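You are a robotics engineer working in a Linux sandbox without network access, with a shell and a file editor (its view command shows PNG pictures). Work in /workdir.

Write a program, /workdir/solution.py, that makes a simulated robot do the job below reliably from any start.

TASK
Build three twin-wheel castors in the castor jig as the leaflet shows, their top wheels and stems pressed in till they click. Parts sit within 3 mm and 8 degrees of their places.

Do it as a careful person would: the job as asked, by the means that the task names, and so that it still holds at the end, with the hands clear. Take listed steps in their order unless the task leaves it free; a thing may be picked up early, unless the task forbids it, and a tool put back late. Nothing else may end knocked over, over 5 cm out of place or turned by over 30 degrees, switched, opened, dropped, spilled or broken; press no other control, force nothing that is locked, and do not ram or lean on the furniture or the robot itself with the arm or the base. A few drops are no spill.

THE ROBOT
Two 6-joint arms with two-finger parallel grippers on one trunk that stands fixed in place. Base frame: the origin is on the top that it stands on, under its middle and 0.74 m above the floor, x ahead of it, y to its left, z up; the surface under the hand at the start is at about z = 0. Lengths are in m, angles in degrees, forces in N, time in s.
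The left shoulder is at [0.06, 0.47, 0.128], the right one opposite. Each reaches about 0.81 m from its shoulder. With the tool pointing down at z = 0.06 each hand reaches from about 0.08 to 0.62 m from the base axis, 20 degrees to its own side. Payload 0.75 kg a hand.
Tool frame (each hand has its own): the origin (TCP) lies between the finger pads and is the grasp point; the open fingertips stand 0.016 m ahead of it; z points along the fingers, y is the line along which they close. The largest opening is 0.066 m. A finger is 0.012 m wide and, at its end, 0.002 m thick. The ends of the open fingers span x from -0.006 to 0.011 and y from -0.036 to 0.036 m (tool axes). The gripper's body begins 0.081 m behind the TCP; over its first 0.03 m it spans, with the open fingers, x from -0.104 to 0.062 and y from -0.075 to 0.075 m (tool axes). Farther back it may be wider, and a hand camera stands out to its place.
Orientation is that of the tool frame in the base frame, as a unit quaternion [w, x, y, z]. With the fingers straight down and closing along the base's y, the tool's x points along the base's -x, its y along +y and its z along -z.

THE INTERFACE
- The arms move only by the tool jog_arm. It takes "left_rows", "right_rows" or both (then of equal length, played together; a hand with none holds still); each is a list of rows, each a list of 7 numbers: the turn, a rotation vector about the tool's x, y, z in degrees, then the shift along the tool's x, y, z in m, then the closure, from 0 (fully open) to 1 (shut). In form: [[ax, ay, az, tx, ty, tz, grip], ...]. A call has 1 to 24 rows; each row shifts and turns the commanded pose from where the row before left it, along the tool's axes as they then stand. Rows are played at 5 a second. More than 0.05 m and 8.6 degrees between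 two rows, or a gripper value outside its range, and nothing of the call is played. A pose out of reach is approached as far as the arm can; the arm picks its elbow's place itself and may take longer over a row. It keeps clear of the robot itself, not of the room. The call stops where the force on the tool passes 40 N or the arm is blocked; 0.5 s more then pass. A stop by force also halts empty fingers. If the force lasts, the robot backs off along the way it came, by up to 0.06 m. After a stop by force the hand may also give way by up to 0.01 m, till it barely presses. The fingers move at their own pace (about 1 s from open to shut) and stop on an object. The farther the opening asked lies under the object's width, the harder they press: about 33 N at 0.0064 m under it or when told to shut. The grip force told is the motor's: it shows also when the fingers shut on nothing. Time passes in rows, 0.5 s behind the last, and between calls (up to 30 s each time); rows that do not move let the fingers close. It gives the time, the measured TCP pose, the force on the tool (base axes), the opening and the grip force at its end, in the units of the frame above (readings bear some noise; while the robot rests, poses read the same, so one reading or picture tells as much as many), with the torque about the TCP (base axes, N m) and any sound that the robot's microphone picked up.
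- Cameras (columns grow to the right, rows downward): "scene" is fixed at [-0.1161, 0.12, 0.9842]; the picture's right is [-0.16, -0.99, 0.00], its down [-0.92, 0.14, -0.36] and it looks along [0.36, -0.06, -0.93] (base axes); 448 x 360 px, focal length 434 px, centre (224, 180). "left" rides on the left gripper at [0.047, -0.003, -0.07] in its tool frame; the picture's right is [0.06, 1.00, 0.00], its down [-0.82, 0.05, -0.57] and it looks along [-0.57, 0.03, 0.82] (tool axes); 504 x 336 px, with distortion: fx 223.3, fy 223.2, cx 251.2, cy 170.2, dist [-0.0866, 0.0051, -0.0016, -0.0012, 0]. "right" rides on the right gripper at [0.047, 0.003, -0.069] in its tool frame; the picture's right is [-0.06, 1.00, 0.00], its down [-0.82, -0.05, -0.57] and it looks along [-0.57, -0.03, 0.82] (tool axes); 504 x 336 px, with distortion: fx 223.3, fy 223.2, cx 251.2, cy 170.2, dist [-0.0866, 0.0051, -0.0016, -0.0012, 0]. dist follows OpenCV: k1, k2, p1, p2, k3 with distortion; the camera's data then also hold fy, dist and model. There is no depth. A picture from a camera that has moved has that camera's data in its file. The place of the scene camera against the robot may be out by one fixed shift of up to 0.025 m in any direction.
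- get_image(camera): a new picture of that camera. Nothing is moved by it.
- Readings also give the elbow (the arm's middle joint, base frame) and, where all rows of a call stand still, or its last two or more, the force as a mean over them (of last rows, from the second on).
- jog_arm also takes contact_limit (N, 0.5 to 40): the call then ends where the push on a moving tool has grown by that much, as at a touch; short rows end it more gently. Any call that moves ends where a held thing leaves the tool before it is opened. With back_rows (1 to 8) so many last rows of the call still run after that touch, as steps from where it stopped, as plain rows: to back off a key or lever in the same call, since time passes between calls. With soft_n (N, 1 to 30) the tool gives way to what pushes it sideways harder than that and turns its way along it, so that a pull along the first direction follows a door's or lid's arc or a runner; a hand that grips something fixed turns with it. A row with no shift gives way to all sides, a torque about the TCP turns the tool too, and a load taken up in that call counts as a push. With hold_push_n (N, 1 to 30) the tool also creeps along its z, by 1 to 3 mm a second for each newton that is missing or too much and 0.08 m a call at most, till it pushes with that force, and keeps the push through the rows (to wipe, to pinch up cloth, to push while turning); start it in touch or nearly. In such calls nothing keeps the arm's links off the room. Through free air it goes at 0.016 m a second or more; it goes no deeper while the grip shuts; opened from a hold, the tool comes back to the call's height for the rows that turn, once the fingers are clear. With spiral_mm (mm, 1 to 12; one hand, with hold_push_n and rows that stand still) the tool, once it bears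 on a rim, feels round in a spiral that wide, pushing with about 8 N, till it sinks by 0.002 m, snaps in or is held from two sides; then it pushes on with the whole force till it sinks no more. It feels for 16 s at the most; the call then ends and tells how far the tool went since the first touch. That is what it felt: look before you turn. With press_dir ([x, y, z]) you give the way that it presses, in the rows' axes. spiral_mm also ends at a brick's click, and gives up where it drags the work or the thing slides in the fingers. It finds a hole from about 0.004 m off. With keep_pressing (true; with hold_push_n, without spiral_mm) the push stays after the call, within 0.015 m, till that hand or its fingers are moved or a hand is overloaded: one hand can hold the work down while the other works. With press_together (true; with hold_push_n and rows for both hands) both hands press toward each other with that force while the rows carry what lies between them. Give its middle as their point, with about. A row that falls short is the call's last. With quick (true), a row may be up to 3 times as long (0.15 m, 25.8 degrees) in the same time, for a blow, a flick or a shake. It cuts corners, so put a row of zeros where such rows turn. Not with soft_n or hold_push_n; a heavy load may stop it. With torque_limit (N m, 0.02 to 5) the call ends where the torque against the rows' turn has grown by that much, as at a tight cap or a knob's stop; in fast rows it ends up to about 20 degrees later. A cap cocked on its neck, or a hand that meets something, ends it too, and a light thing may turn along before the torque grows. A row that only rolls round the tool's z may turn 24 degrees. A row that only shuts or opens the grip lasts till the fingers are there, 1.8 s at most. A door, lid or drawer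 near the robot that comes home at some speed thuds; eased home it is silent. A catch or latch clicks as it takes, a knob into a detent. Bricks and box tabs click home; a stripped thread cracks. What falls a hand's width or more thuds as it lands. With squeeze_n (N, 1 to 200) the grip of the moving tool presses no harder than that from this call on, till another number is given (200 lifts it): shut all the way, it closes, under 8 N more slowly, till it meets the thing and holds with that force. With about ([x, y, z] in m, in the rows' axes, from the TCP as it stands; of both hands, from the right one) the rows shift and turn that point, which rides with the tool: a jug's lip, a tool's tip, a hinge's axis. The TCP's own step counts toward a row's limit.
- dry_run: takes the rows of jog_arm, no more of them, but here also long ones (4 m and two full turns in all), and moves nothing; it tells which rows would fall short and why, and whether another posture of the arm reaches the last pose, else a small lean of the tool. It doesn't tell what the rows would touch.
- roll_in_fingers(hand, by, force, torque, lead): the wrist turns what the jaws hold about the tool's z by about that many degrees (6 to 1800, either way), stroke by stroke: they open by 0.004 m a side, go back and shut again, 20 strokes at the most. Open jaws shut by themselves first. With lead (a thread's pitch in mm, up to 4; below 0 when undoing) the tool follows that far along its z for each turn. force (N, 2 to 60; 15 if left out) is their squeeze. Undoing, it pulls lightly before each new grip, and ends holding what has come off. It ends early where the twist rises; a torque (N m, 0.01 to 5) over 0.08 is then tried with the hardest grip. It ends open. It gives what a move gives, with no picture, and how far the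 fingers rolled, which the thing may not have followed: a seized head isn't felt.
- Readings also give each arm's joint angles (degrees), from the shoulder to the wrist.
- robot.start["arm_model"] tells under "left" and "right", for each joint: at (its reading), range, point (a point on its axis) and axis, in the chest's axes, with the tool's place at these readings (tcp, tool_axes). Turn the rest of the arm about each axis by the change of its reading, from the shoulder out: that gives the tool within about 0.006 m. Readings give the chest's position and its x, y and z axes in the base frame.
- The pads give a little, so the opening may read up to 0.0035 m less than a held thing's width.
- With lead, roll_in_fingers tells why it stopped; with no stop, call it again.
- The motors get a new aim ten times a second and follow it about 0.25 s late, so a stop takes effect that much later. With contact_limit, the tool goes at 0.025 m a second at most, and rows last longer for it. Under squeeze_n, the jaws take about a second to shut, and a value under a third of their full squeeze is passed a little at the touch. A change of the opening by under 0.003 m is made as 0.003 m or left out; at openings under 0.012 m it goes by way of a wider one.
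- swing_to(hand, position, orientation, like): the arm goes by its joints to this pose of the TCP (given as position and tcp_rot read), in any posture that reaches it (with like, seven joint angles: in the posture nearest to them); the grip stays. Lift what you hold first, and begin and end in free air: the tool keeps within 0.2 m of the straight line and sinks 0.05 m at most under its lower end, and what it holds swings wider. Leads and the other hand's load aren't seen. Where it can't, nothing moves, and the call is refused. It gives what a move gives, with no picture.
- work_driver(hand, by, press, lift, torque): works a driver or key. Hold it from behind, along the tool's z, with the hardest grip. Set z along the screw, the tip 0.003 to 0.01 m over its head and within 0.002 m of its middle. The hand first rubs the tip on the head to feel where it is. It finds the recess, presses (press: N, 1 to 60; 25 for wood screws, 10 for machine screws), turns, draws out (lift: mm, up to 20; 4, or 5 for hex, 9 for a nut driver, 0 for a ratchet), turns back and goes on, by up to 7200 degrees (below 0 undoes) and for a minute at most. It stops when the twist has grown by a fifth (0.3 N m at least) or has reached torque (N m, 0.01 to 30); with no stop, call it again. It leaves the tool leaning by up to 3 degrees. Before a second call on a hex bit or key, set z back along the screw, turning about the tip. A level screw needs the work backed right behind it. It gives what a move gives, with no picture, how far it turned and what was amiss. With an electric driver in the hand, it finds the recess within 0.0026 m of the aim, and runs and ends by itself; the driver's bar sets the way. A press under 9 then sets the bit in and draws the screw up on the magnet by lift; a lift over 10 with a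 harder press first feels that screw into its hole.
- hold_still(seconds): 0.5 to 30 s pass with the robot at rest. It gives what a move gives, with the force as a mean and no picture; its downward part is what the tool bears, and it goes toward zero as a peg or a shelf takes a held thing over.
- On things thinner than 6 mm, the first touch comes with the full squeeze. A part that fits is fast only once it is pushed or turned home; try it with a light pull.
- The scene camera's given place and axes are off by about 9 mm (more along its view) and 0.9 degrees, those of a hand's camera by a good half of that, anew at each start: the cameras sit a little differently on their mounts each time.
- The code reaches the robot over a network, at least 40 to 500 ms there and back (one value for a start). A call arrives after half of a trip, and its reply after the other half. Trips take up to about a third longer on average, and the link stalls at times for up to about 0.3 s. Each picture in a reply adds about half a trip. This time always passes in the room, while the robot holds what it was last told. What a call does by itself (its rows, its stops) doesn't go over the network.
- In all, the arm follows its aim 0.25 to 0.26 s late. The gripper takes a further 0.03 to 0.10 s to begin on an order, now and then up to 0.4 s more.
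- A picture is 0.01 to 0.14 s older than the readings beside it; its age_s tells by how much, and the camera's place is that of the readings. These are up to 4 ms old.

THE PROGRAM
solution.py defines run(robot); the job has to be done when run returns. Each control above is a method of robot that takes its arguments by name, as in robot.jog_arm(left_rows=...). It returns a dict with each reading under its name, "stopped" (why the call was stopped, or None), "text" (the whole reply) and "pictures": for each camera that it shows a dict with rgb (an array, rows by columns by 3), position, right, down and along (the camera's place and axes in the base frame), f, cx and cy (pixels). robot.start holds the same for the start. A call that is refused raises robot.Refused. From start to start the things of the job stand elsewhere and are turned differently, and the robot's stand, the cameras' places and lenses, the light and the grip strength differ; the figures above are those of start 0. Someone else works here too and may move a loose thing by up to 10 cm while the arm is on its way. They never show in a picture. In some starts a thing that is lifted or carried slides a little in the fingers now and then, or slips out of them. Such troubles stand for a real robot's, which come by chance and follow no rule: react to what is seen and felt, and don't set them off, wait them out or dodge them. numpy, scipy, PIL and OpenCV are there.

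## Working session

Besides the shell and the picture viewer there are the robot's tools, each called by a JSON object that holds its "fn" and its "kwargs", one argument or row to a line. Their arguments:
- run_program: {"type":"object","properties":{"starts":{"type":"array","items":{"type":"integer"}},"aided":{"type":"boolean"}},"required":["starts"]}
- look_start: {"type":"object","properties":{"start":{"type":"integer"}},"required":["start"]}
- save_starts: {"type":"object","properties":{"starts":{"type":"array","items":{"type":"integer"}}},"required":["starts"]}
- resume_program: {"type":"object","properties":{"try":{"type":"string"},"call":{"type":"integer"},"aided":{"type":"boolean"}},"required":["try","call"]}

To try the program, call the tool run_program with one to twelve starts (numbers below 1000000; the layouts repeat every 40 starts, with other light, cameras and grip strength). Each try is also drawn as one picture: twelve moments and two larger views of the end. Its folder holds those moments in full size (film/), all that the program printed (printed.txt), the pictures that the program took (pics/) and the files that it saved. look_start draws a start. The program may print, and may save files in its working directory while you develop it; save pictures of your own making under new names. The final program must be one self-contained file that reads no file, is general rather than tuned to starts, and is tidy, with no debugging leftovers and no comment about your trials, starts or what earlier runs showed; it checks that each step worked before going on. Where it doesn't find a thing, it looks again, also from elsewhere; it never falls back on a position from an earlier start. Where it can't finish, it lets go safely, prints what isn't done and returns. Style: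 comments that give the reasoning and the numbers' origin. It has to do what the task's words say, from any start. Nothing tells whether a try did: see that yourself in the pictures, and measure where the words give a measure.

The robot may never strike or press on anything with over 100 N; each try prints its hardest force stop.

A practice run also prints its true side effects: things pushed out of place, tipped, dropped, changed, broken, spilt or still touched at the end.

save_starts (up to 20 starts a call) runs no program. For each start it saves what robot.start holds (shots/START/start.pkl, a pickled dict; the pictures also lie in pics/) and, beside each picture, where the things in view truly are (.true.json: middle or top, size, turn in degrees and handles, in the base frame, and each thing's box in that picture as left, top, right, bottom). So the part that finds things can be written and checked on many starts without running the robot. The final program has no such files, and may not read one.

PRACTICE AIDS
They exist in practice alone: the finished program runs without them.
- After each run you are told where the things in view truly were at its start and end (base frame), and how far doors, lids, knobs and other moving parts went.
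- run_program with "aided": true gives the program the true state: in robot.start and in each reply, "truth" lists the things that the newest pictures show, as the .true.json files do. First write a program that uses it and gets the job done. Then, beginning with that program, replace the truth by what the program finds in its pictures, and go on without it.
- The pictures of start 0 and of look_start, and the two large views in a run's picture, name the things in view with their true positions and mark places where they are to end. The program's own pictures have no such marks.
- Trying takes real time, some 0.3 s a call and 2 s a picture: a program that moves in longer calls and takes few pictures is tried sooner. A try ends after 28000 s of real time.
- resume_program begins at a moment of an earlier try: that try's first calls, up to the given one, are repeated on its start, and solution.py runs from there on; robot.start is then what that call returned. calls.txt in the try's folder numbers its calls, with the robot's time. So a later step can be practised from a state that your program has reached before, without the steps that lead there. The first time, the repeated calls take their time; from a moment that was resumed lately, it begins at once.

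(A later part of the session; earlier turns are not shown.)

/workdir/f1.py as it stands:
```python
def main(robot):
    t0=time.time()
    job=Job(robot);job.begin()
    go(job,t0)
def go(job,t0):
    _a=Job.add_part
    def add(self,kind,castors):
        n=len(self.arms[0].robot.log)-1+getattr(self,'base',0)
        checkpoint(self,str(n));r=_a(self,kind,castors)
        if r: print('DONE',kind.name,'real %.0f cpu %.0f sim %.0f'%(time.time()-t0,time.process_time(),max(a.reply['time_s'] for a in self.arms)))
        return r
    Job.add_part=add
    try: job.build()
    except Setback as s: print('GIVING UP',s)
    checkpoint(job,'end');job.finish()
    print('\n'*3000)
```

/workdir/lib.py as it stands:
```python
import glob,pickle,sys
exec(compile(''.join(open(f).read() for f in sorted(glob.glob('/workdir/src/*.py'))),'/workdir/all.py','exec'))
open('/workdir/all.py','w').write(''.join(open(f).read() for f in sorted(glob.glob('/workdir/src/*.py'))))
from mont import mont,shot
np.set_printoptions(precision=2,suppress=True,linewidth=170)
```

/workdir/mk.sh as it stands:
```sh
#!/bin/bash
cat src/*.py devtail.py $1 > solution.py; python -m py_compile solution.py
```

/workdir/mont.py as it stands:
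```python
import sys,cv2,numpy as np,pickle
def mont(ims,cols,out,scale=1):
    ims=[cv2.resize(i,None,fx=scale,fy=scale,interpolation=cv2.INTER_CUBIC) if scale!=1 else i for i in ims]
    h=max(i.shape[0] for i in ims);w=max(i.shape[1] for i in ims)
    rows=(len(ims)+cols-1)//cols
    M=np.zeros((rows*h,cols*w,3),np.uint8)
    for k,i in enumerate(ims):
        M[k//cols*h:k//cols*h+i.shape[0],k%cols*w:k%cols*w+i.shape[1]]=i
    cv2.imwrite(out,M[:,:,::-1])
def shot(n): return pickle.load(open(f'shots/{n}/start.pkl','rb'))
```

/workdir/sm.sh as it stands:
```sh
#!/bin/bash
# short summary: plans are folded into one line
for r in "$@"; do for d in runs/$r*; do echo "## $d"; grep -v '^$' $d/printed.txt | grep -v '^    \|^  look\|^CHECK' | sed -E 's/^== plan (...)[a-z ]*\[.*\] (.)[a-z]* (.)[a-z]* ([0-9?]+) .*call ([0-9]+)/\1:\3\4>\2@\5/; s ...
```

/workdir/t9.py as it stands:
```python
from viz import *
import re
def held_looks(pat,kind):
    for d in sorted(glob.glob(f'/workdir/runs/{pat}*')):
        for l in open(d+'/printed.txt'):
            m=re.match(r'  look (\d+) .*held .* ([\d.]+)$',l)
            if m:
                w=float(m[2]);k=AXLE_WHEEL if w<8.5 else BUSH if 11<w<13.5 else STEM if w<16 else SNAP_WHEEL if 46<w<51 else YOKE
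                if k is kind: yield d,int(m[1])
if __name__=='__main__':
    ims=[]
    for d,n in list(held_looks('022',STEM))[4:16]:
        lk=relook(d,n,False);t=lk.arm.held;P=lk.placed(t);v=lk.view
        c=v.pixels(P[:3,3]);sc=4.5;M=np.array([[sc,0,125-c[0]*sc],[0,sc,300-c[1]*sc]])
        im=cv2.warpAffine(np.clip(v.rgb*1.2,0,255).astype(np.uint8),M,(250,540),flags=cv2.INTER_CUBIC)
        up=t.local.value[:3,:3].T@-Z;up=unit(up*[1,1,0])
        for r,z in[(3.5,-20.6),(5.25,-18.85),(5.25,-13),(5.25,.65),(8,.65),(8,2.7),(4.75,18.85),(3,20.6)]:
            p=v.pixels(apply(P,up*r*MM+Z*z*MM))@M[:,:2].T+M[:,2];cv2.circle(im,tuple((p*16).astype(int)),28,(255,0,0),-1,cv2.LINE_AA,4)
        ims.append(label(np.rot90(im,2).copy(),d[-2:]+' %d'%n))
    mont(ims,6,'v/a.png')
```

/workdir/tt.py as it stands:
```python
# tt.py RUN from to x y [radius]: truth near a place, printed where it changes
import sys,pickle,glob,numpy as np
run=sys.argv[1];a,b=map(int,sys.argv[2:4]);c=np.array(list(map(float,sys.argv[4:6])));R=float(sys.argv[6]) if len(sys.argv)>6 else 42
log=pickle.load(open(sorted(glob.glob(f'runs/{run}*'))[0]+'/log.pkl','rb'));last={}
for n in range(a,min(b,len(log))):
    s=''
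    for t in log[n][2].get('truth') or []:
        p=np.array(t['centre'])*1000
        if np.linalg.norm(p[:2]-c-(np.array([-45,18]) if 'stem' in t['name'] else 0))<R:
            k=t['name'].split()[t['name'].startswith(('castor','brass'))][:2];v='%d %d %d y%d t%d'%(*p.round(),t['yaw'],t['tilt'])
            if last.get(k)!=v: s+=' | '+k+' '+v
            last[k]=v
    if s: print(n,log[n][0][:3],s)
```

```bash
cd /workdir && ./mk.sh f1.py && cat t10.py tsl.py && du -sh runs && df -h . | tail -1
```

```text
# held parts: refit from the belief and from beliefs shifted along the tool's z
from t9 import *
for kind in (STEM,BUSH,AXLE_WHEEL,YOKE,SNAP_WHEEL):
    rows=[]
    for d,n in held_looks('022',kind):
        row=[]
        for dz in (0,-3,-7):
            lk=relook(d,n,False);t=lk.arm.held;L=t.local.value.copy();g=lk.arm.tool()[2,:3]*[-1,0,-1]
            t.local.value=shifted(L,unit(g)*dz*MM);lk.follow(t)
            p=Z*kind.height*(kind is STEM);e=(apply(t.local.value,p)-apply(L,p))/MM;row+=[e[0],e[2],t in lk.measured]
        rows.append(row)
        if abs(np.array(row)).max()>1.2: print('  ',d[-3:],n,np.round(row,1))
    print(kind.name,len(rows),np.mean(rows,0),np.std(rows,0))
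# height of the held part against the TCP, per pick: shows true slides
from lib import *
for d in sorted(glob.glob(f'runs/{sys.argv[1]}*')):
    log=pickle.load(open(d+'/log.pkl','rb'));last=None
    for n,(name,k,r) in enumerate(log):
        if name!='jog_arm': continue
        s='left' if 'left_rows' in k else 'right';w,*v=r[s+'_tcp_rot'];T=pose(r[s+'_position'],Rotation.from_quat([*v,w]).as_matrix())
        if r['stopped'] or r.get('heard') not in(None,'','snap'): print(d,n,r['stopped'],r.get('heard'))
        if k[s+'_rows'][-1][6]<1 or not r.get('truth'): last=None;continue
        t=min(r['truth'],key=lambda t:np.linalg.norm(t['centre']-apply(T,TIPS)+Z*0)+(1 if last and t['name']!=last[0] else 0));p=apply(inverse(T),t['centre'])/MM
        if last and t['name']==last[0] and (abs(p[2]-last[1][2])>3.2 or abs(r[s+'_grip_width']-last[3])>.0012): print(d,n,t['name'],len(k[s+'_rows']),last[1].round(),'->',p.round(),'tilt',last[2],t['tilt'],'w',last[3],r[s+'_grip_width'])
        last=t['name'],p,t['tilt'],r[s+'_grip_width']
739M	runs
/dev/vda        252G  2.2G   79G   3% /
```

{"fn": "run_program", "kwargs": {
  "starts": [1,4,9,5,8,10],
  "aided": true
}}

```text
start 1: the program ran to its end; ended at 835 s after 465 calls; force stops 0; side effects: none; picture: runs/023_start1/film.png
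truly, at the start (base frame, m): axle wheel middle [0.335, 0.006, 0.021], turned 126.0 degrees; brass bush middle [0.326, 0.065, 0.008], turned 104.0 degrees; castor yoke middle [0.329, 0.225, 0.008], turned -60.0 degrees; axle wheel middle [0.231, 0.271, 0.021], turned -20.0 degrees; castor yoke middle [0.35, 0.344, 0.008], turned -82.0 degrees; axle wheel middle [0.242, 0.436, 0.021], turned -34.0 degrees; castor yoke middle [0.442, 0.364, 0.008], turned -92.0 degrees; snap wheel middle [0.101, -0.083, 0.008], turned -26.0 degrees; castor stem middle [0.187, -0.164, 0.021], turned -90.0 degrees; snap wheel middle [0.097, -0.321, 0.008], turned 72.0 degrees; castor stem middle [0.187, -0.211, 0.021], turned -90.0 degrees; snap wheel middle [0.385, -0.339, 0.008], turned 99.0 degrees; castor stem middle [0.187, -0.256, 0.021], turned -90.0 degrees; leaflet middle [0.533, 0.028, 0.133], turned -96.0 degrees
truly, at the end (base frame, m): axle wheel middle [0.256, 0.05, 0.033], turned 114.0 degrees; castor yoke middle [0.243, 0.049, 0.035], turned -90.0 degrees; castor yoke middle [0.242, 0.135, 0.035], turned -90.0 degrees; axle wheel middle [0.256, -0.035, 0.033], turned -94.0 degrees; castor yoke middle [0.243, -0.035, 0.035], turned -90.0 degrees; snap wheel middle [0.255, 0.135, 0.052], turned 19.0 degrees; castor stem middle [0.214, 0.153, 0.034], turned -89.0 degrees; snap wheel middle [0.256, 0.05, 0.052], turned 64.0 degrees; castor stem middle [0.215, 0.067, 0.034], turned -90.0 degrees; snap wheel middle [0.256, -0.035, 0.052], turned 130.0 degrees; castor stem middle [0.215, -0.017, 0.034], turned -90.0 degrees

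start 4: the program ran to its end; ended at 876 s after 583 calls; force stops 0; side effects: none; picture: runs/023_start4/film.png
truly, at the start (base frame, m): axle wheel middle [0.522, 0.352, 0.021], turned 43.0 degrees; brass bush middle [0.129, 0.296, 0.008], turned 131.0 degrees; castor yoke middle [0.374, 0.225, 0.008], turned -89.0 degrees; axle wheel middle [0.295, 0.337, 0.021], turned -112.0 degrees; castor yoke middle [0.399, 0.388, 0.008], turned -100.0 degrees; axle wheel middle [0.165, 0.167, 0.021], turned -13.0 degrees; brass bush middle [0.379, 0.1, 0.008], turned 124.0 degrees; castor yoke middle [0.301, 0.502, 0.008], turned -77.0 degrees; snap wheel middle [0.377, -0.049, 0.008], turned -149.0 degrees; castor stem middle [0.237, -0.115, 0.021], turned -90.0 degrees; snap wheel middle [0.337, -0.151, 0.008], turned 173.0 degrees; castor stem middle [0.237, -0.161, 0.021], turned -90.0 degrees; snap wheel middle [0.298, -0.308, 0.008], turned -162.0 degrees; castor stem middle [0.237, -0.206, 0.021], turned -90.0 degrees; leaflet middle [0.544, 0.046, 0.133], turned -92.0 degrees
truly, at the end (base frame, m): axle wheel middle [0.305, 0.015, 0.033], turned -114.0 degrees; castor yoke middle [0.293, 0.015, 0.035], turned -90.0 degrees; axle wheel middle [0.305, 0.099, 0.033], turned -142.0 degrees; castor yoke middle [0.292, 0.099, 0.035], turned -90.0 degrees; axle wheel middle [0.305, 0.185, 0.033], turned 16.0 degrees; castor yoke middle [0.291, 0.185, 0.035], turned -90.0 degrees; snap wheel middle [0.305, 0.185, 0.052], turned -121.0 degrees; castor stem middle [0.294, -0.067, 0.008], turned -174.0 degrees; snap wheel middle [0.305, 0.099, 0.052], turned -176.0 degrees; castor stem middle [0.265, 0.034, 0.034], turned -91.0 degrees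; snap wheel middle [0.305, 0.015, 0.052], turned -134.0 degrees; castor stem middle [0.264, 0.117, 0.034], turned -90.0 degrees

start 9: the program ran to its end; ended at 714 s after 465 calls; force stops 0; side effects: none; picture: runs/023_start9/film.png
truly, at the start (base frame, m): axle wheel middle [0.275, 0.069, 0.021], turned -111.0 degrees; brass bush middle [0.098, 0.118, 0.008], turned -37.0 degrees; castor yoke middle [0.33, 0.197, 0.008], turned -72.0 degrees; axle wheel middle [0.369, 0.38, 0.021], turned 51.0 degrees; castor yoke middle [0.233, 0.224, 0.008], turned -109.0 degrees; axle wheel middle [0.071, 0.267, 0.021], turned 170.0 degrees; brass bush middle [0.281, 0.002, 0.008], turned 126.0 degrees; castor yoke middle [0.246, 0.377, 0.008], turned -68.0 degrees; snap wheel middle [0.117, -0.017, 0.008], turned 20.0 degrees; castor stem middle [0.137, -0.214, 0.021], turned -90.0 degrees; snap wheel middle [-0.021, -0.3, 0.008], turned 63.0 degrees; castor stem middle [0.137, -0.261, 0.021], turned -90.0 degrees; snap wheel middle [0.317, -0.094, 0.008], turned 44.0 degrees; castor stem middle [0.137, -0.306, 0.021], turned -90.0 degrees; leaflet middle [0.506, 0.034, 0.133], turned -93.0 degrees
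truly, at the end (base frame, m): axle wheel middle [0.205, -0.085, 0.033], turned -129.0 degrees; castor yoke middle [0.193, -0.085, 0.035], turned -90.0 degrees; axle wheel middle [0.206, 0.085, 0.033], turned 3.0 degrees; castor yoke middle [0.193, 0.084, 0.035], turned -90.0 degrees; axle wheel middle [0.205, 0.0, 0.033], turned 179.0 degrees; castor yoke middle [0.193, -0.001, 0.035], turned -91.0 degrees; snap wheel middle [0.206, 0.085, 0.052], turned -26.0 degrees; castor stem middle [0.165, 0.018, 0.034], turned -91.0 degrees; snap wheel middle [0.205, 0.0, 0.052], turned 12.0 degrees; castor stem middle [0.165, 0.103, 0.034], turned -90.0 degrees; snap wheel middle [0.205, -0.085, 0.052], turned 41.0 degrees; castor stem middle [0.165, -0.067, 0.034], turned -89.0 degrees

start 5: the program ran to its end; ended at 873 s after 518 calls; force stops 0; side effects: none; picture: runs/023_start5/film.png
truly, at the start (base frame, m): axle wheel middle [0.159, 0.217, 0.021], turned -28.0 degrees; brass bush middle [0.535, 0.293, 0.008], turned -56.0 degrees; castor yoke middle [0.268, 0.176, 0.008], turned -119.0 degrees; axle wheel middle [0.593, 0.186, 0.021], turned -66.0 degrees; brass bush middle [0.404, 0.387, 0.008], turned 83.0 degrees; castor yoke middle [0.367, 0.218, 0.008], turned -100.0 degrees; axle wheel middle [0.228, 0.087, 0.021], turned -116.0 degrees; castor yoke middle [0.331, 0.394, 0.008], turned -68.0 degrees; snap wheel middle [0.043, -0.177, 0.008], turned -141.0 degrees; castor stem middle [0.237, -0.215, 0.021], turned -90.0 degrees; snap wheel middle [0.243, -0.488, 0.008], turned 37.0 degrees; castor stem middle [0.237, -0.261, 0.021], turned -90.0 degrees; snap wheel middle [0.352, -0.178, 0.008], turned 61.0 degrees; castor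 stem middle [0.237, -0.306, 0.021], turned -90.0 degrees; leaflet middle [0.557, -0.082, 0.133], turned -96.0 degrees
truly, at the end (base frame, m): axle wheel middle [0.305, 0.0, 0.034], turned -16.0 degrees; castor yoke middle [0.293, -0.086, 0.035], turned -90.0 degrees; axle wheel middle [0.305, 0.085, 0.033], turned 115.0 degrees; castor yoke middle [0.292, -0.001, 0.036], turned -89.0 degrees; axle wheel middle [0.306, -0.085, 0.033], turned -133.0 degrees; castor yoke middle [0.293, 0.085, 0.035], turned -90.0 degrees; snap wheel middle [0.304, 0.001, 0.053], turned -173.0 degrees; castor stem middle [0.264, 0.017, 0.033], turned -90.0 degrees; snap wheel middle [0.306, -0.085, 0.052], turned 97.0 degrees; castor stem middle [0.264, 0.103, 0.034], turned -89.0 degrees; snap wheel middle [0.305, 0.085, 0.052], turned 60.0 degrees; castor stem middle [0.265, -0.068, 0.034], turned -90.0 degrees

start 8: the program ran to its end; ended at 790 s after 456 calls; force stops 0; side effects: none; picture: runs/023_start8/film.png
truly, at the start (base frame, m): axle wheel middle [0.093, -0.004, 0.021], turned -17.0 degrees; brass bush middle [0.042, 0.324, 0.008], turned -75.0 degrees; castor yoke middle [0.296, 0.128, 0.008], turned -77.0 degrees; axle wheel middle [0.174, -0.049, 0.021], turned 68.0 degrees; brass bush middle [0.057, 0.17, 0.008], turned 152.0 degrees; castor yoke middle [0.258, 0.27, 0.008], turned -71.0 degrees; axle wheel middle [0.239, 0.379, 0.021], turned 104.0 degrees; brass bush middle [0.234, 0.137, 0.008], turned -58.0 degrees; castor yoke middle [0.343, 0.346, 0.008], turned -68.0 degrees; snap wheel middle [0.319, -0.487, 0.008], turned -76.0 degrees; castor stem middle [0.187, -0.264, 0.021], turned -90.0 degrees; snap wheel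 middle [0.29, -0.338, 0.008], turned 3.0 degrees; castor stem middle [0.187, -0.311, 0.021], turned -90.0 degrees; snap wheel middle [0.013, -0.307, 0.008], turned 118.0 degrees; castor stem middle [0.187, -0.356, 0.021], turned -90.0 degrees; leaflet middle [0.48, -0.008, 0.133], turned -88.0 degrees
truly, at the end (base frame, m): axle wheel middle [0.256, -0.135, 0.033], turned 11.0 degrees; brass bush middle [0.256, 0.035, 0.035], turned -47.0 degrees; castor yoke middle [0.243, -0.136, 0.035], turned -91.0 degrees; axle wheel middle [0.255, -0.05, 0.033], turned 54.0 degrees; castor yoke middle [0.243, 0.034, 0.035], turned -90.0 degrees; axle wheel middle [0.256, 0.035, 0.033], turned 59.0 degrees; brass bush middle [0.256, -0.135, 0.035], turned -64.0 degrees; castor yoke middle [0.243, -0.051, 0.035], turned -90.0 degrees; snap wheel middle [0.255, -0.05, 0.052], turned -17.0 degrees; castor stem middle [0.187, -0.265, 0.021], turned -90.0 degrees; snap wheel middle [0.256, 0.035, 0.052], turned 50.0 degrees; castor stem middle [0.215, -0.033, 0.034], turned -90.0 degrees; snap wheel middle [0.256, -0.135, 0.052], turned 74.0 degrees; castor stem middle [0.216, -0.117, 0.034], turned -90.0 degrees

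start 10: the program ran to its end; ended at 796 s after 522 calls; force stops 0; side effects: none; picture: runs/023_start10/film.png
truly, at the start (base frame, m): axle wheel middle [0.168, 0.306, 0.021], turned 125.0 degrees; brass bush middle [0.184, -0.128, 0.008], turned -2.0 degrees; castor yoke middle [0.284, 0.169, 0.008], turned -60.0 degrees; axle wheel middle [0.026, 0.138, 0.021], turned -6.0 degrees; brass bush middle [0.388, 0.063, 0.008], turned 69.0 degrees; castor yoke middle [0.412, 0.276, 0.008], turned -119.0 degrees; axle wheel middle [0.527, 0.448, 0.021], turned -112.0 degrees; castor yoke middle [0.389, 0.37, 0.008], turned -121.0 degrees; snap wheel middle [0.399, -0.116, 0.008], turned 17.0 degrees; castor stem middle [0.237, -0.215, 0.021], turned -90.0 degrees; snap wheel middle [0.387, 0.002, 0.008], turned -94.0 degrees; castor stem middle [0.237, -0.261, 0.021], turned -90.0 degrees; snap wheel middle [0.124, -0.349, 0.008], turned -91.0 degrees; castor stem middle [0.237, -0.306, 0.021], turned -90.0 degrees; leaflet middle [0.585, 0.077, 0.133], turned -85.0 degrees
truly, at the end (base frame, m): castor yoke middle [0.293, -0.086, 0.035], turned -90.0 degrees; axle wheel middle [0.305, -0.086, 0.033], turned 10.0 degrees; castor yoke middle [0.293, 0.084, 0.035], turned -90.0 degrees; axle wheel middle [0.305, -0.001, 0.033], turned -171.0 degrees; castor yoke middle [0.291, 0.0, 0.035], turned -90.0 degrees; snap wheel middle [0.305, -0.001, 0.052], turned 31.0 degrees; castor stem middle [0.263, 0.018, 0.034], turned -90.0 degrees; snap wheel middle [0.306, 0.085, 0.052], turned -126.0 degrees; castor stem middle [0.264, 0.102, 0.034], turned -89.0 degrees; snap wheel middle [0.305, -0.086, 0.052], turned -107.0 degrees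; castor stem middle [0.265, -0.068, 0.034], turned -90.0 degrees
```

```bash
cd /workdir && ./sm.sh 023 && python tsl.py 023
```

```text
## runs/023_start1
axl:l0>l@19 ✓ axl:l0>m@40 ✓ axl:l0>r@63 ✓ bus:l0>m@85 ✓ bus:l0>l@108 ✓ bus:r0>r@131 ✓ yok:l0>l@156 ✓ yok:l14>m@179 ✓ yok:l0>r@206 ✓ top:r0>r@226 ✓ top:l0>l@250 ✓ top:r0>m@279 ✓ ste:r0>r@304 ✓ ste:r0>m@351 ✓ ste:r0>l@407 ✓ 
## runs/023_start10
axl:l0>l@29 ✓ axl:l0>m@55 axle wheel is not where it was. axl:l0>m@58 ✓ axl:l2>r@80 ✓ bus:l0>l@103 ✓ bus:r0>r@134 ✓ bus:l0>m@164 ✓ yok:l0>m@189 miss17 ✓ yok:l19>l@219 ✓ yok:l16>r@244 ✓ top:r0>m@266 ✓ top:l1>l@291 ✓ top:r5>r@315 ✓ ste:r0>r@343 ✓ ste:r0>m@395 miss7 ✓ ste:r0>l@460 ✓ 
## runs/023_start4
axl:l0>m@34 ✓ axl:l0>l@52 ✓ axl:l0>r@70 ✓ bus:l0>r@95 ✓ bus:l0>m@123 ✓ bus:l0>l@149 ✓ yok:l0>l@177 ✓ yok:l0>m@199 ✓ yok:l1>r@227 ✓ top:r0>r@252 ✓ top:l1>l@278 ✓ top:r2>m@312 ✓ ste:r0>r@339 ✓ ste:l0>l@394 stem is not where it was. ste:l0>l@399 stem has slipped from the fingers. ste:r0>m@414 ✓ ste:l1>l@481 stem is not where it was. ste:l0>l@485 stem has to be taken another way. ste:l1>l@487 stem is not where it was. ste:l1>l@502 stem is not where it was. ste:l1>l@515 stem is not where it was. ste:l1>l@531 stem is not where it was. ste:l1>l@548 fingers have not closed well on the stem. ste:l1>l@571 stem is not where it was. ste:l1>l@573 stem is not where it was. GIVING UP the stem is not where it was Not done: the stem of the left castor. 
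## runs/023_start5
axl:l0>m@34 axle wheel is not where it was. axl:l0>m@51 ✓ axl:r1>r@71 ✓ axl:l6>l@92 ✓ bus:l0>l@114 ✓ bus:l0>m@136 ✓ bus:l1>r@160 bus:r0>r@181 ✓ yok:l0>l@204 ✓ yok:l0>m@229 ✓ yok:l15>r@250 ✓ top:r0>r@281 ✓ top:r0>m@306 ✓ top:r2>l@330 ✓ ste:r0>r@355 ✓ ste:r0>m@412 ✓ ste:r0>l@463 ✓ 
## runs/023_start8
axl:r0>m@43 ✓ axl:l0>l@67 ✓ axl:r6>r@90 ✓ bus:l0>m@110 ✓ bus:l5>l@135 ✓ bus:r2>r@159 ✓ yok:l14>l@190 ✓ yok:l0>m@210 ✓ yok:l15>r@238 yok:r0>r@255 ✓ top:r0>r@278 ✓ top:r0>m@304 ✓ top:r0>l@329 ✓ ste:r0>m@353 ✓ ste:r0>r@406 ✓ ste:r0>l@449 stem is not where it was. Setback: no stem can be taken where it lies. Setback: no stem can be taken where it lies. Setback: no stem can be taken where it lies. Setback: no stem can be taken where it lies. Setback: no stem can be taken where it lies. Setback: no stem can be taken where it lies. Setback: no stem can be taken where it lies. Setback: no stem can be taken where it lies. GIVING UP no stem can be taken where it lies Not done: the stem of the left castor. 
## runs/023_start9
axl:l0>m@27 ✓ axl:l0>l@58 ✓ axl:l1>r@78 ✓ bus:r0>r@101 ✓ bus:l0>l@127 ✓ bus:l0>m@151 ✓ yok:l0>l@174 ✓ yok:l0>m@196 ✓ yok:l15>r@216 ✓ top:r0>m@238 ✓ top:r0>r@264 ✓ top:l0>l@287 ✓ ste:r0>r@311 ✓ ste:r0>m@356 ✓ ste:r0>l@410 ✓ 
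runs/023_start10 449 stopped in row 2 (right hand): the arm was blocked; the commanded pose is now the measured one snap
runs/023_start4 410 stopped in row 4 (left hand): the held thing left the tool; the commanded pose is now the measured one None
runs/023_start4 410 castor stem 16 [-2.  3.  8.] -> [-15.   8.  93.] tilt 89 78 w 0.0143 0.0
runs/023_start4 411 castor stem 22 [-15.   8.  93.] -> [  29. -457.  292.] tilt 78 91 w 0.0 0.0
runs/023_start4 458 castor stem 2 [-6.  3. 14.] -> [-6.  3. 14.] tilt 103 95 w 0.0116 0.0093
```

```bash
cd /workdir && cat pp.sh viz.py t9.py lib.py; ./pp.sh 023_start8 445 470
```

```text
#!/bin/bash
# pp.sh RUN from to
grep -v '^$' $(ls -d runs/$1*|head -1)/printed.txt | awk -v a=$2 -v b=$3 '($1=="steer"||$1=="look"){n=$2} n>=a&&n<=b' | grep -v CHECK | sed -E 's/ +/ /g; s/\[ /[/g; s/steer //' | cut -c1-140
from lib import *
def draw(look,sc=2,rot=True):
    v=look.view;im=cv2.resize(np.clip(v.rgb,0,255).astype(np.uint8),None,fx=sc,fy=sc,interpolation=cv2.INTER_CUBIC)
    items=[(t.kind,look.placed(t),t) for t in look.world.things]+[(k,look.arm.finger(s),None) for s,k in FINGERS.items()]
    for k,P,t in items:
        f=Fit.__new__(Fit);f.doubtful_below=-1;f.view=v;f.shape=k.shape;f.placed=P;f.blockers=look.blockers(k,P,t) if t else []
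        for u in f.edges(True)[0]: cv2.circle(im,tuple(((u+.5)*sc*16-8).astype(int)),14,(0,255,0) if t in look.measured else (255,255,0) if t is None else(255,0,0),-1,cv2.LINE_AA,4)
    for c in cv2.findContours(look.behind_fingers.astype(np.uint8),1,1)[0]: cv2.polylines(im,[(c*sc).astype(np.int32)],True,(255,0,255))
    return np.rot90(im,2).copy() if rot else im
def show(world):
    for t in world.things:
        P=t.pose();ax=P[:3,2] if t.kind is STEM else P[:3,0]
        print(' ',t.kind.name,(P[:3,3]/MM).round(1),round(heading(ax)/DEG,1),(np.sqrt(np.diag(world.belief.covariance)[t.local.rows])/spread(1,1)).round(2),round(t.evidence))
def showarm(a):
    print(a.side,'off',a.offsets.value/DEG,'sag',a.sag.value[1:5]/DEG,'links',(a.links.value-LINKS)/MM,'\n base',change_between(pose(a.shoulder),a.base.value)/spread(1,1),'hand',change_between(pose(),a.hand.value)/spread(1,1),'mount',a.mount.value[:3,3]/MM)
def crop(look,kind,P,t=None,size=400,margin=1.25,dots=True,mat=False):
    v=look.view;c=apply(P,kind.middle);u=v.pixels(c);r=margin*kind.radius/c[2]*223;sc=size/2/r
    M=np.array([[sc,0,size/2-u[0]*sc],[0,sc,size/2-u[1]*sc]])
    src=np.array([[0,0,255],[255,200,0],[0,0,0],[255,255,255],[0,0,0],[150,100,50]],np.uint8)[v.materials] if mat else np.clip(v.rgb,0,255).astype(np.uint8)
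    im=cv2.warpAffine(src,M,(size,size),flags=cv2.INTER_CUBIC)
    if dots:
        f=Fit.__new__(Fit);f.doubtful_below=-1;f.view=v;f.shape=kind.shape;f.placed=P;f.blockers=look.blockers(kind,P,t)
        px,n,k,_,_=f.edges(True)
        if len(px):
            o,s=v.find_edges(px,n,k,2)
            for p,oo,ss,kk in zip(px,o,s,k): cv2.circle(im,tuple(((p@M[:,:2].T+M[:,2])*16).astype(int)),14 if kk==EITHER else 24,(0,255,0) if abs(oo)<1 and ss>3 else (255,0,0),-1,cv2.LINE_AA,4)
    return np.rot90(im,2).copy()
import lib,io,zlib,os
def loads(b):
    class U(pickle.Unpickler):
        def persistent_load(s,k):
            if k=='Rec': return type('Rec',(),{'__setstate__':lambda s,d:None})
            return getattr(lib,k[:-6]).shape if k.endswith('.shape') else getattr(lib,k)
    return U(io.BytesIO(zlib.decompress(b))).load()
_logs={}
def rundir(run): return run if '/' in run else sorted(glob.glob(f'/workdir/runs/{run}*'))[0]
def getlog(run):
    if run not in _logs: _logs[run]=pickle.load(open(rundir(run)+'/log.pkl','rb'))
    return _logs[run]
def picture(run,n):
    p=dict(list(getlog(run)[n][2]['pictures'].values())[0]);p['rgb']=cv2.imdecode(p['rgb'],1);return p
def looks(run): return [n for n,e in enumerate(getlog(run)) if e[0]=='get_image']
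def relook(run,n,take=True):
    arm=loads(open(rundir(run)+'/look_%04d.bin'%n,'rb').read());lk=Look(arm.world,arm,picture(run,n))
    if take:
        arm.calibrated=arm.calibrated or lk.find_jig()
        if arm.calibrated: lk.take_in()
    return lk
def label(im,t): cv2.putText(im,str(t),(4,18),0,.6,(255,255,0),2);return im
def near(run,n,dots=True,box=(130,10,380,200),sc=2):
    lk=relook(run,n);x0,y0,x1,y1=box
    im=draw(lk,sc,False) if dots else cv2.resize(np.clip(lk.view.rgb,0,255).astype(np.uint8),None,fx=sc,fy=sc,interpolation=cv2.INTER_CUBIC)
    return label(np.rot90(im[y0*sc:y1*sc,x0*sc:x1*sc],2).copy(),n)
def raw(run,n,box=(150,10,350,170),sc=2.5):
    x0,y0,x1,y1=box;im=np.clip(View(picture(run,n)).rgb*1.2,0,255).astype(np.uint8)[y0:y1,x0:x1]
    return label(np.rot90(cv2.resize(im,None,fx=sc,fy=sc,interpolation=cv2.INTER_CUBIC),2).copy(),n)
if __name__=='__main__':
    run=sys.argv[1];ims=[]
    for a in sys.argv[2:]:
        ims.append(raw(run,int(a[1:])) if a[0]=='c' else label(draw(relook(run,int(a[1:])),1),a) if a[0]=='f' else label(np.rot90(picture(run,int(a[1:]))['rgb'],2).copy(),a) if a[0]=='r' else near(run,abs(int(a)),a[0]!='-'))
    mont(ims,min(3,len(ims)),'/workdir/v/a.png')
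from viz import *
import re
def held_looks(pat,kind):
    for d in sorted(glob.glob(f'/workdir/runs/{pat}*')):
        for l in open(d+'/printed.txt'):
            m=re.match(r'  look (\d+) .*held .* ([\d.]+)$',l)
            if m:
                w=float(m[2]);k=AXLE_WHEEL if w<8.5 else BUSH if 11<w<13.5 else STEM if w<16 else SNAP_WHEEL if 46<w<51 else YOKE
                if k is kind: yield d,int(m[1])
if __name__=='__main__':
    ims=[]
    for d,n in list(held_looks('022',STEM))[4:16]:
        lk=relook(d,n,False);t=lk.arm.held;P=lk.placed(t);v=lk.view
        c=v.pixels(P[:3,3]);sc=4.5;M=np.array([[sc,0,125-c[0]*sc],[0,sc,300-c[1]*sc]])
        im=cv2.warpAffine(np.clip(v.rgb*1.2,0,255).astype(np.uint8),M,(250,540),flags=cv2.INTER_CUBIC)
        up=t.local.value[:3,:3].T@-Z;up=unit(up*[1,1,0])
        for r,z in[(3.5,-20.6),(5.25,-18.85),(5.25,-13),(5.25,.65),(8,.65),(8,2.7),(4.75,18.85),(3,20.6)]:
            p=v.pixels(apply(P,up*r*MM+Z*z*MM))@M[:,:2].T+M[:,2];cv2.circle(im,tuple((p*16).astype(int)),28,(255,0,0),-1,cv2.LINE_AA,4)
        ims.append(label(np.rot90(im,2).copy(),d[-2:]+' %d'%n))
    mont(ims,6,'v/a.png')
import glob,pickle,sys
exec(compile(''.join(open(f).read() for f in sorted(glob.glob('/workdir/src/*.py'))),'/workdir/all.py','exec'))
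open('/workdir/all.py','w').write(''.join(open(f).read() for f in sorted(glob.glob('/workdir/src/*.py'))))
from mont import mont,shot
np.set_printoptions(precision=2,suppress=True,linewidth=170)
 look 448 right ji le yo* yo* st to* 
DONE stem real 778 cpu 52 sim 770
== plan stem [172.5 -258.8] left right 0 0.2s call 449
 look 450 right ji le st 
 452 [-0.2 -0. 0.5 0.2 -0.1 -0.2] 34 push 0 [-1.5, 0.6, -0.9] z 32.9 x 170.1 
 454 [0.5 -0.1 0.4 -0.3 0.1 -0.2] 134 push 0 [-3.2, -5.1, 0.9] z 13.1 x 170.8 
 look 455 right ji 
Setback: the stem is not where it was.
Setback: no stem can be taken where it lies.
Setback: no stem can be taken where it lies.
Setback: no stem can be taken where it lies.
Setback: no stem can be taken where it lies.
Setback: no stem can be taken where it lies.
Setback: no stem can be taken where it lies.
Setback: no stem can be taken where it lies.
Setback: no stem can be taken where it lies.
GIVING UP no stem can be taken where it lies
Not done: the stem of the left castor.
```

```bash
cd /workdir && ./pp.sh 023_start4 392 416; ./pp.sh 023_start4 478 530 | cut -c1-130
```

```text
 look 393 left ji to* yo* yo* st le to* yo* 
DONE stem real 671 cpu 43 sim 592
== plan stem [226.68 -113.63] left left 0 0.1s call 394
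 look 395 left ji st le 
Setback: the stem is not where it was.
 look 398 right ji to* le to* st 
== plan stem [228.36 -114.03] left left 0 0.1s call 399
 look 401 left ji st le st 
 403 [0.2 0.6 2. 0.1 -0.4 -0.1] 34 push 0 [-1.1, 1.2, -0.7] z 34.4 x 225.4 
 405 [-0.4 -0.3 0.3 0. 0.1 -0.1] 134 push 0 [-1.2, 3.3, 2.2] z 13.3 x 224.8 
 look 406 left st le st 
 look 409 left ji st le st* held [-0. 0. -0. 0. -0.1 -0.1] 14.3
Setback: the stem has slipped from the fingers.
 look 413 right ji to* to* le to* st 
== plan stem [228.43 -205. ] middle right 0 0.1s call 414
 look 415 right ji st 
 look 480 left ji to* yo* le yo* 
DONE stem real 762 cpu 52 sim 730
== plan stem [274.29 -71.55] left left 1 0.1s call 481
 look 482 left ji le 
Setback: the stem is not where it was.
 look 484 left ji to* yo* le st 
== plan stem [272.38 -61.25] left left 0 0.0s call 485
 look 486 left ji le st 
Setback: the stem has to be taken another way.
== plan stem [273.24 -60.54] left left 1 0.0s call 487
 look 488 left ji le st 
 490 [-0.3 -0.2 8.7 -0.3 -0.1 0.3] 134 push 0 [-2.7, 8.4, 1.0] z 41.1 x 276.0 
 491 [0. -0.2 5.8 -0. -0.1 0.4] 134 push 0 [-5.4, 17.4, -1.0] z 38.2 x 276.3 
 492 [0. -0.8 5.3 -0.2 -0.1 0.3] 134 push 0 [-2.5, 8.2, 0.9] z 37.7 x 276.3 
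 493 [0. -0.8 5.1 -0.2 -0.1 0.3] 134 push 0 [-0.6, 1.4, 2.7] z 37.5 x 276.3 
 494 [0.2 -1. 3.2 -0.3 -0.1 0.2] 134 push 0 [1.2, -4.1, 3.0] z 35.6 x 276.5 
 496 [0.7 0.9 4.9 0.4 -0. 0.1] 134 push 0 [-1.5, 8.1, 1.6] z 18.2 x 277.0 
 497 [0.1 0. 3.2 0.4 0.1 0. ] 134 push 0 [-1.8, 10.2, 0.4] z 16.5 x 276.4 
 498 [0.5 -0.4 1.5 0.3 0.1 -0.1] 134 push 0 [-2.4, 9.5, 2.0] z 14.7 x 276.8 
 look 499 left ji le 
Setback: the stem is not where it was.
 look 501 left ji to* to* yo* le st 
== plan stem [272.12 -61.04] left left 1 0.1s call 502
 look 503 left ji le st 
 505 [0.2 -1.9 10.9 -0.9 -0.3 0.2] 134 push 0 [-1.9, 7.0, 1.7] z 43.3 x 276.4 
 506 [0.2 -2. 10.7 -0.9 -0.3 0.2] 134 push 0 [-0.4, 3.2, 3.1] z 43.1 x 276.4 
 507 [0.6 0.8 5.2 0.2 -0.2 0.3] 134 push 0 [-2.6, 10.9, 1.2] z 37.6 x 276.8 
 508 [0.5 0.7 2.9 0.3 -0.2 0.3] 134 push 0 [-3.9, 14.4, -0.2] z 35.3 x 276.7 
 510 [0.6 -0.4 4.5 0.2 0. 0.3] 134 push 0 [-0.1, 2.1, 2.8] z 17.8 x 276.8 
 511 [0.7 -0.4 2. 0.3 0.1 0.3] 134 push 0 [-0.8, 3.8, 2.6] z 15.3 x 276.9 
 look 512 left ji le 
Setback: the stem is not where it was.
 look 514 left ji to* to* yo* le st 
== plan stem [272.24 -61.36] left left 1 0.1s call 515
 look 516 left ji le st 
 518 [-0.4 1.2 6.9 0.6 -0.6 0.3] 134 push 0 [-5.3, 18.3, -0.7] z 39.3 x 276.5 
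 519 [0.7 -3.1 2.6 -0.4 -0.7 -0.6] 234 push 0 [1.3, -7.9, 2.2] z 35.0 x 277.6 
 520 [-0.4 1. 0.7 0.6 -0.6 -0.3] 34 push 0 [1.0, -6.5, 1.8] z 33.1 x 276.5 
 522 [-0.5 2.4 4.6 0.8 0.2 0.5] 134 push 0 [-3.8, 12.6, 0.2] z 17.8 x 276.4 
 523 [0.5 -1.6 4. -0.1 -0.1 0. ] 134 push 0 [-1.0, 2.3, 0.0] z 17.3 x 277.4 
 524 [0.4 -1.1 3.6 -0.1 -0. -0.1] 134 push 0 [1.4, -6.0, 1.8] z 16.9 x 277.3 
 525 [-0.2 -0.8 3.5 0.1 0.1 -0. ] 134 push 0 [1.3, -5.6, 2.2] z 16.8 x 276.7 
 526 [-0. -0.9 3.1 0.1 -0. -0. ] 134 push 0 [1.7, -3.9, 3.1] z 16.3 x 276.9 
 527 [-0.1 0.5 -0.6 0.3 0.1 -0.2] 134 push 0 [2.1, -6.6, 2.2] z 12.6 x 276.9 
 look 528 left ji le 
Setback: the stem is not where it was.
 look 530 left ji to* to* yo* le st 
== plan stem [271.8 -59.65] left left 1 0.0s call 531
```

```bash
cd /workdir && python viz.py 023_start8 450 455 c455 && cp v/a.png v/b.png && python viz.py 023_start4 395 c395 398 488 c488 c499; python tt.py 023_start8 448 457 0.187 -0.264; python tt.py 023_start4 393 412 0.237 -0.115
```

```text
(no output)
```

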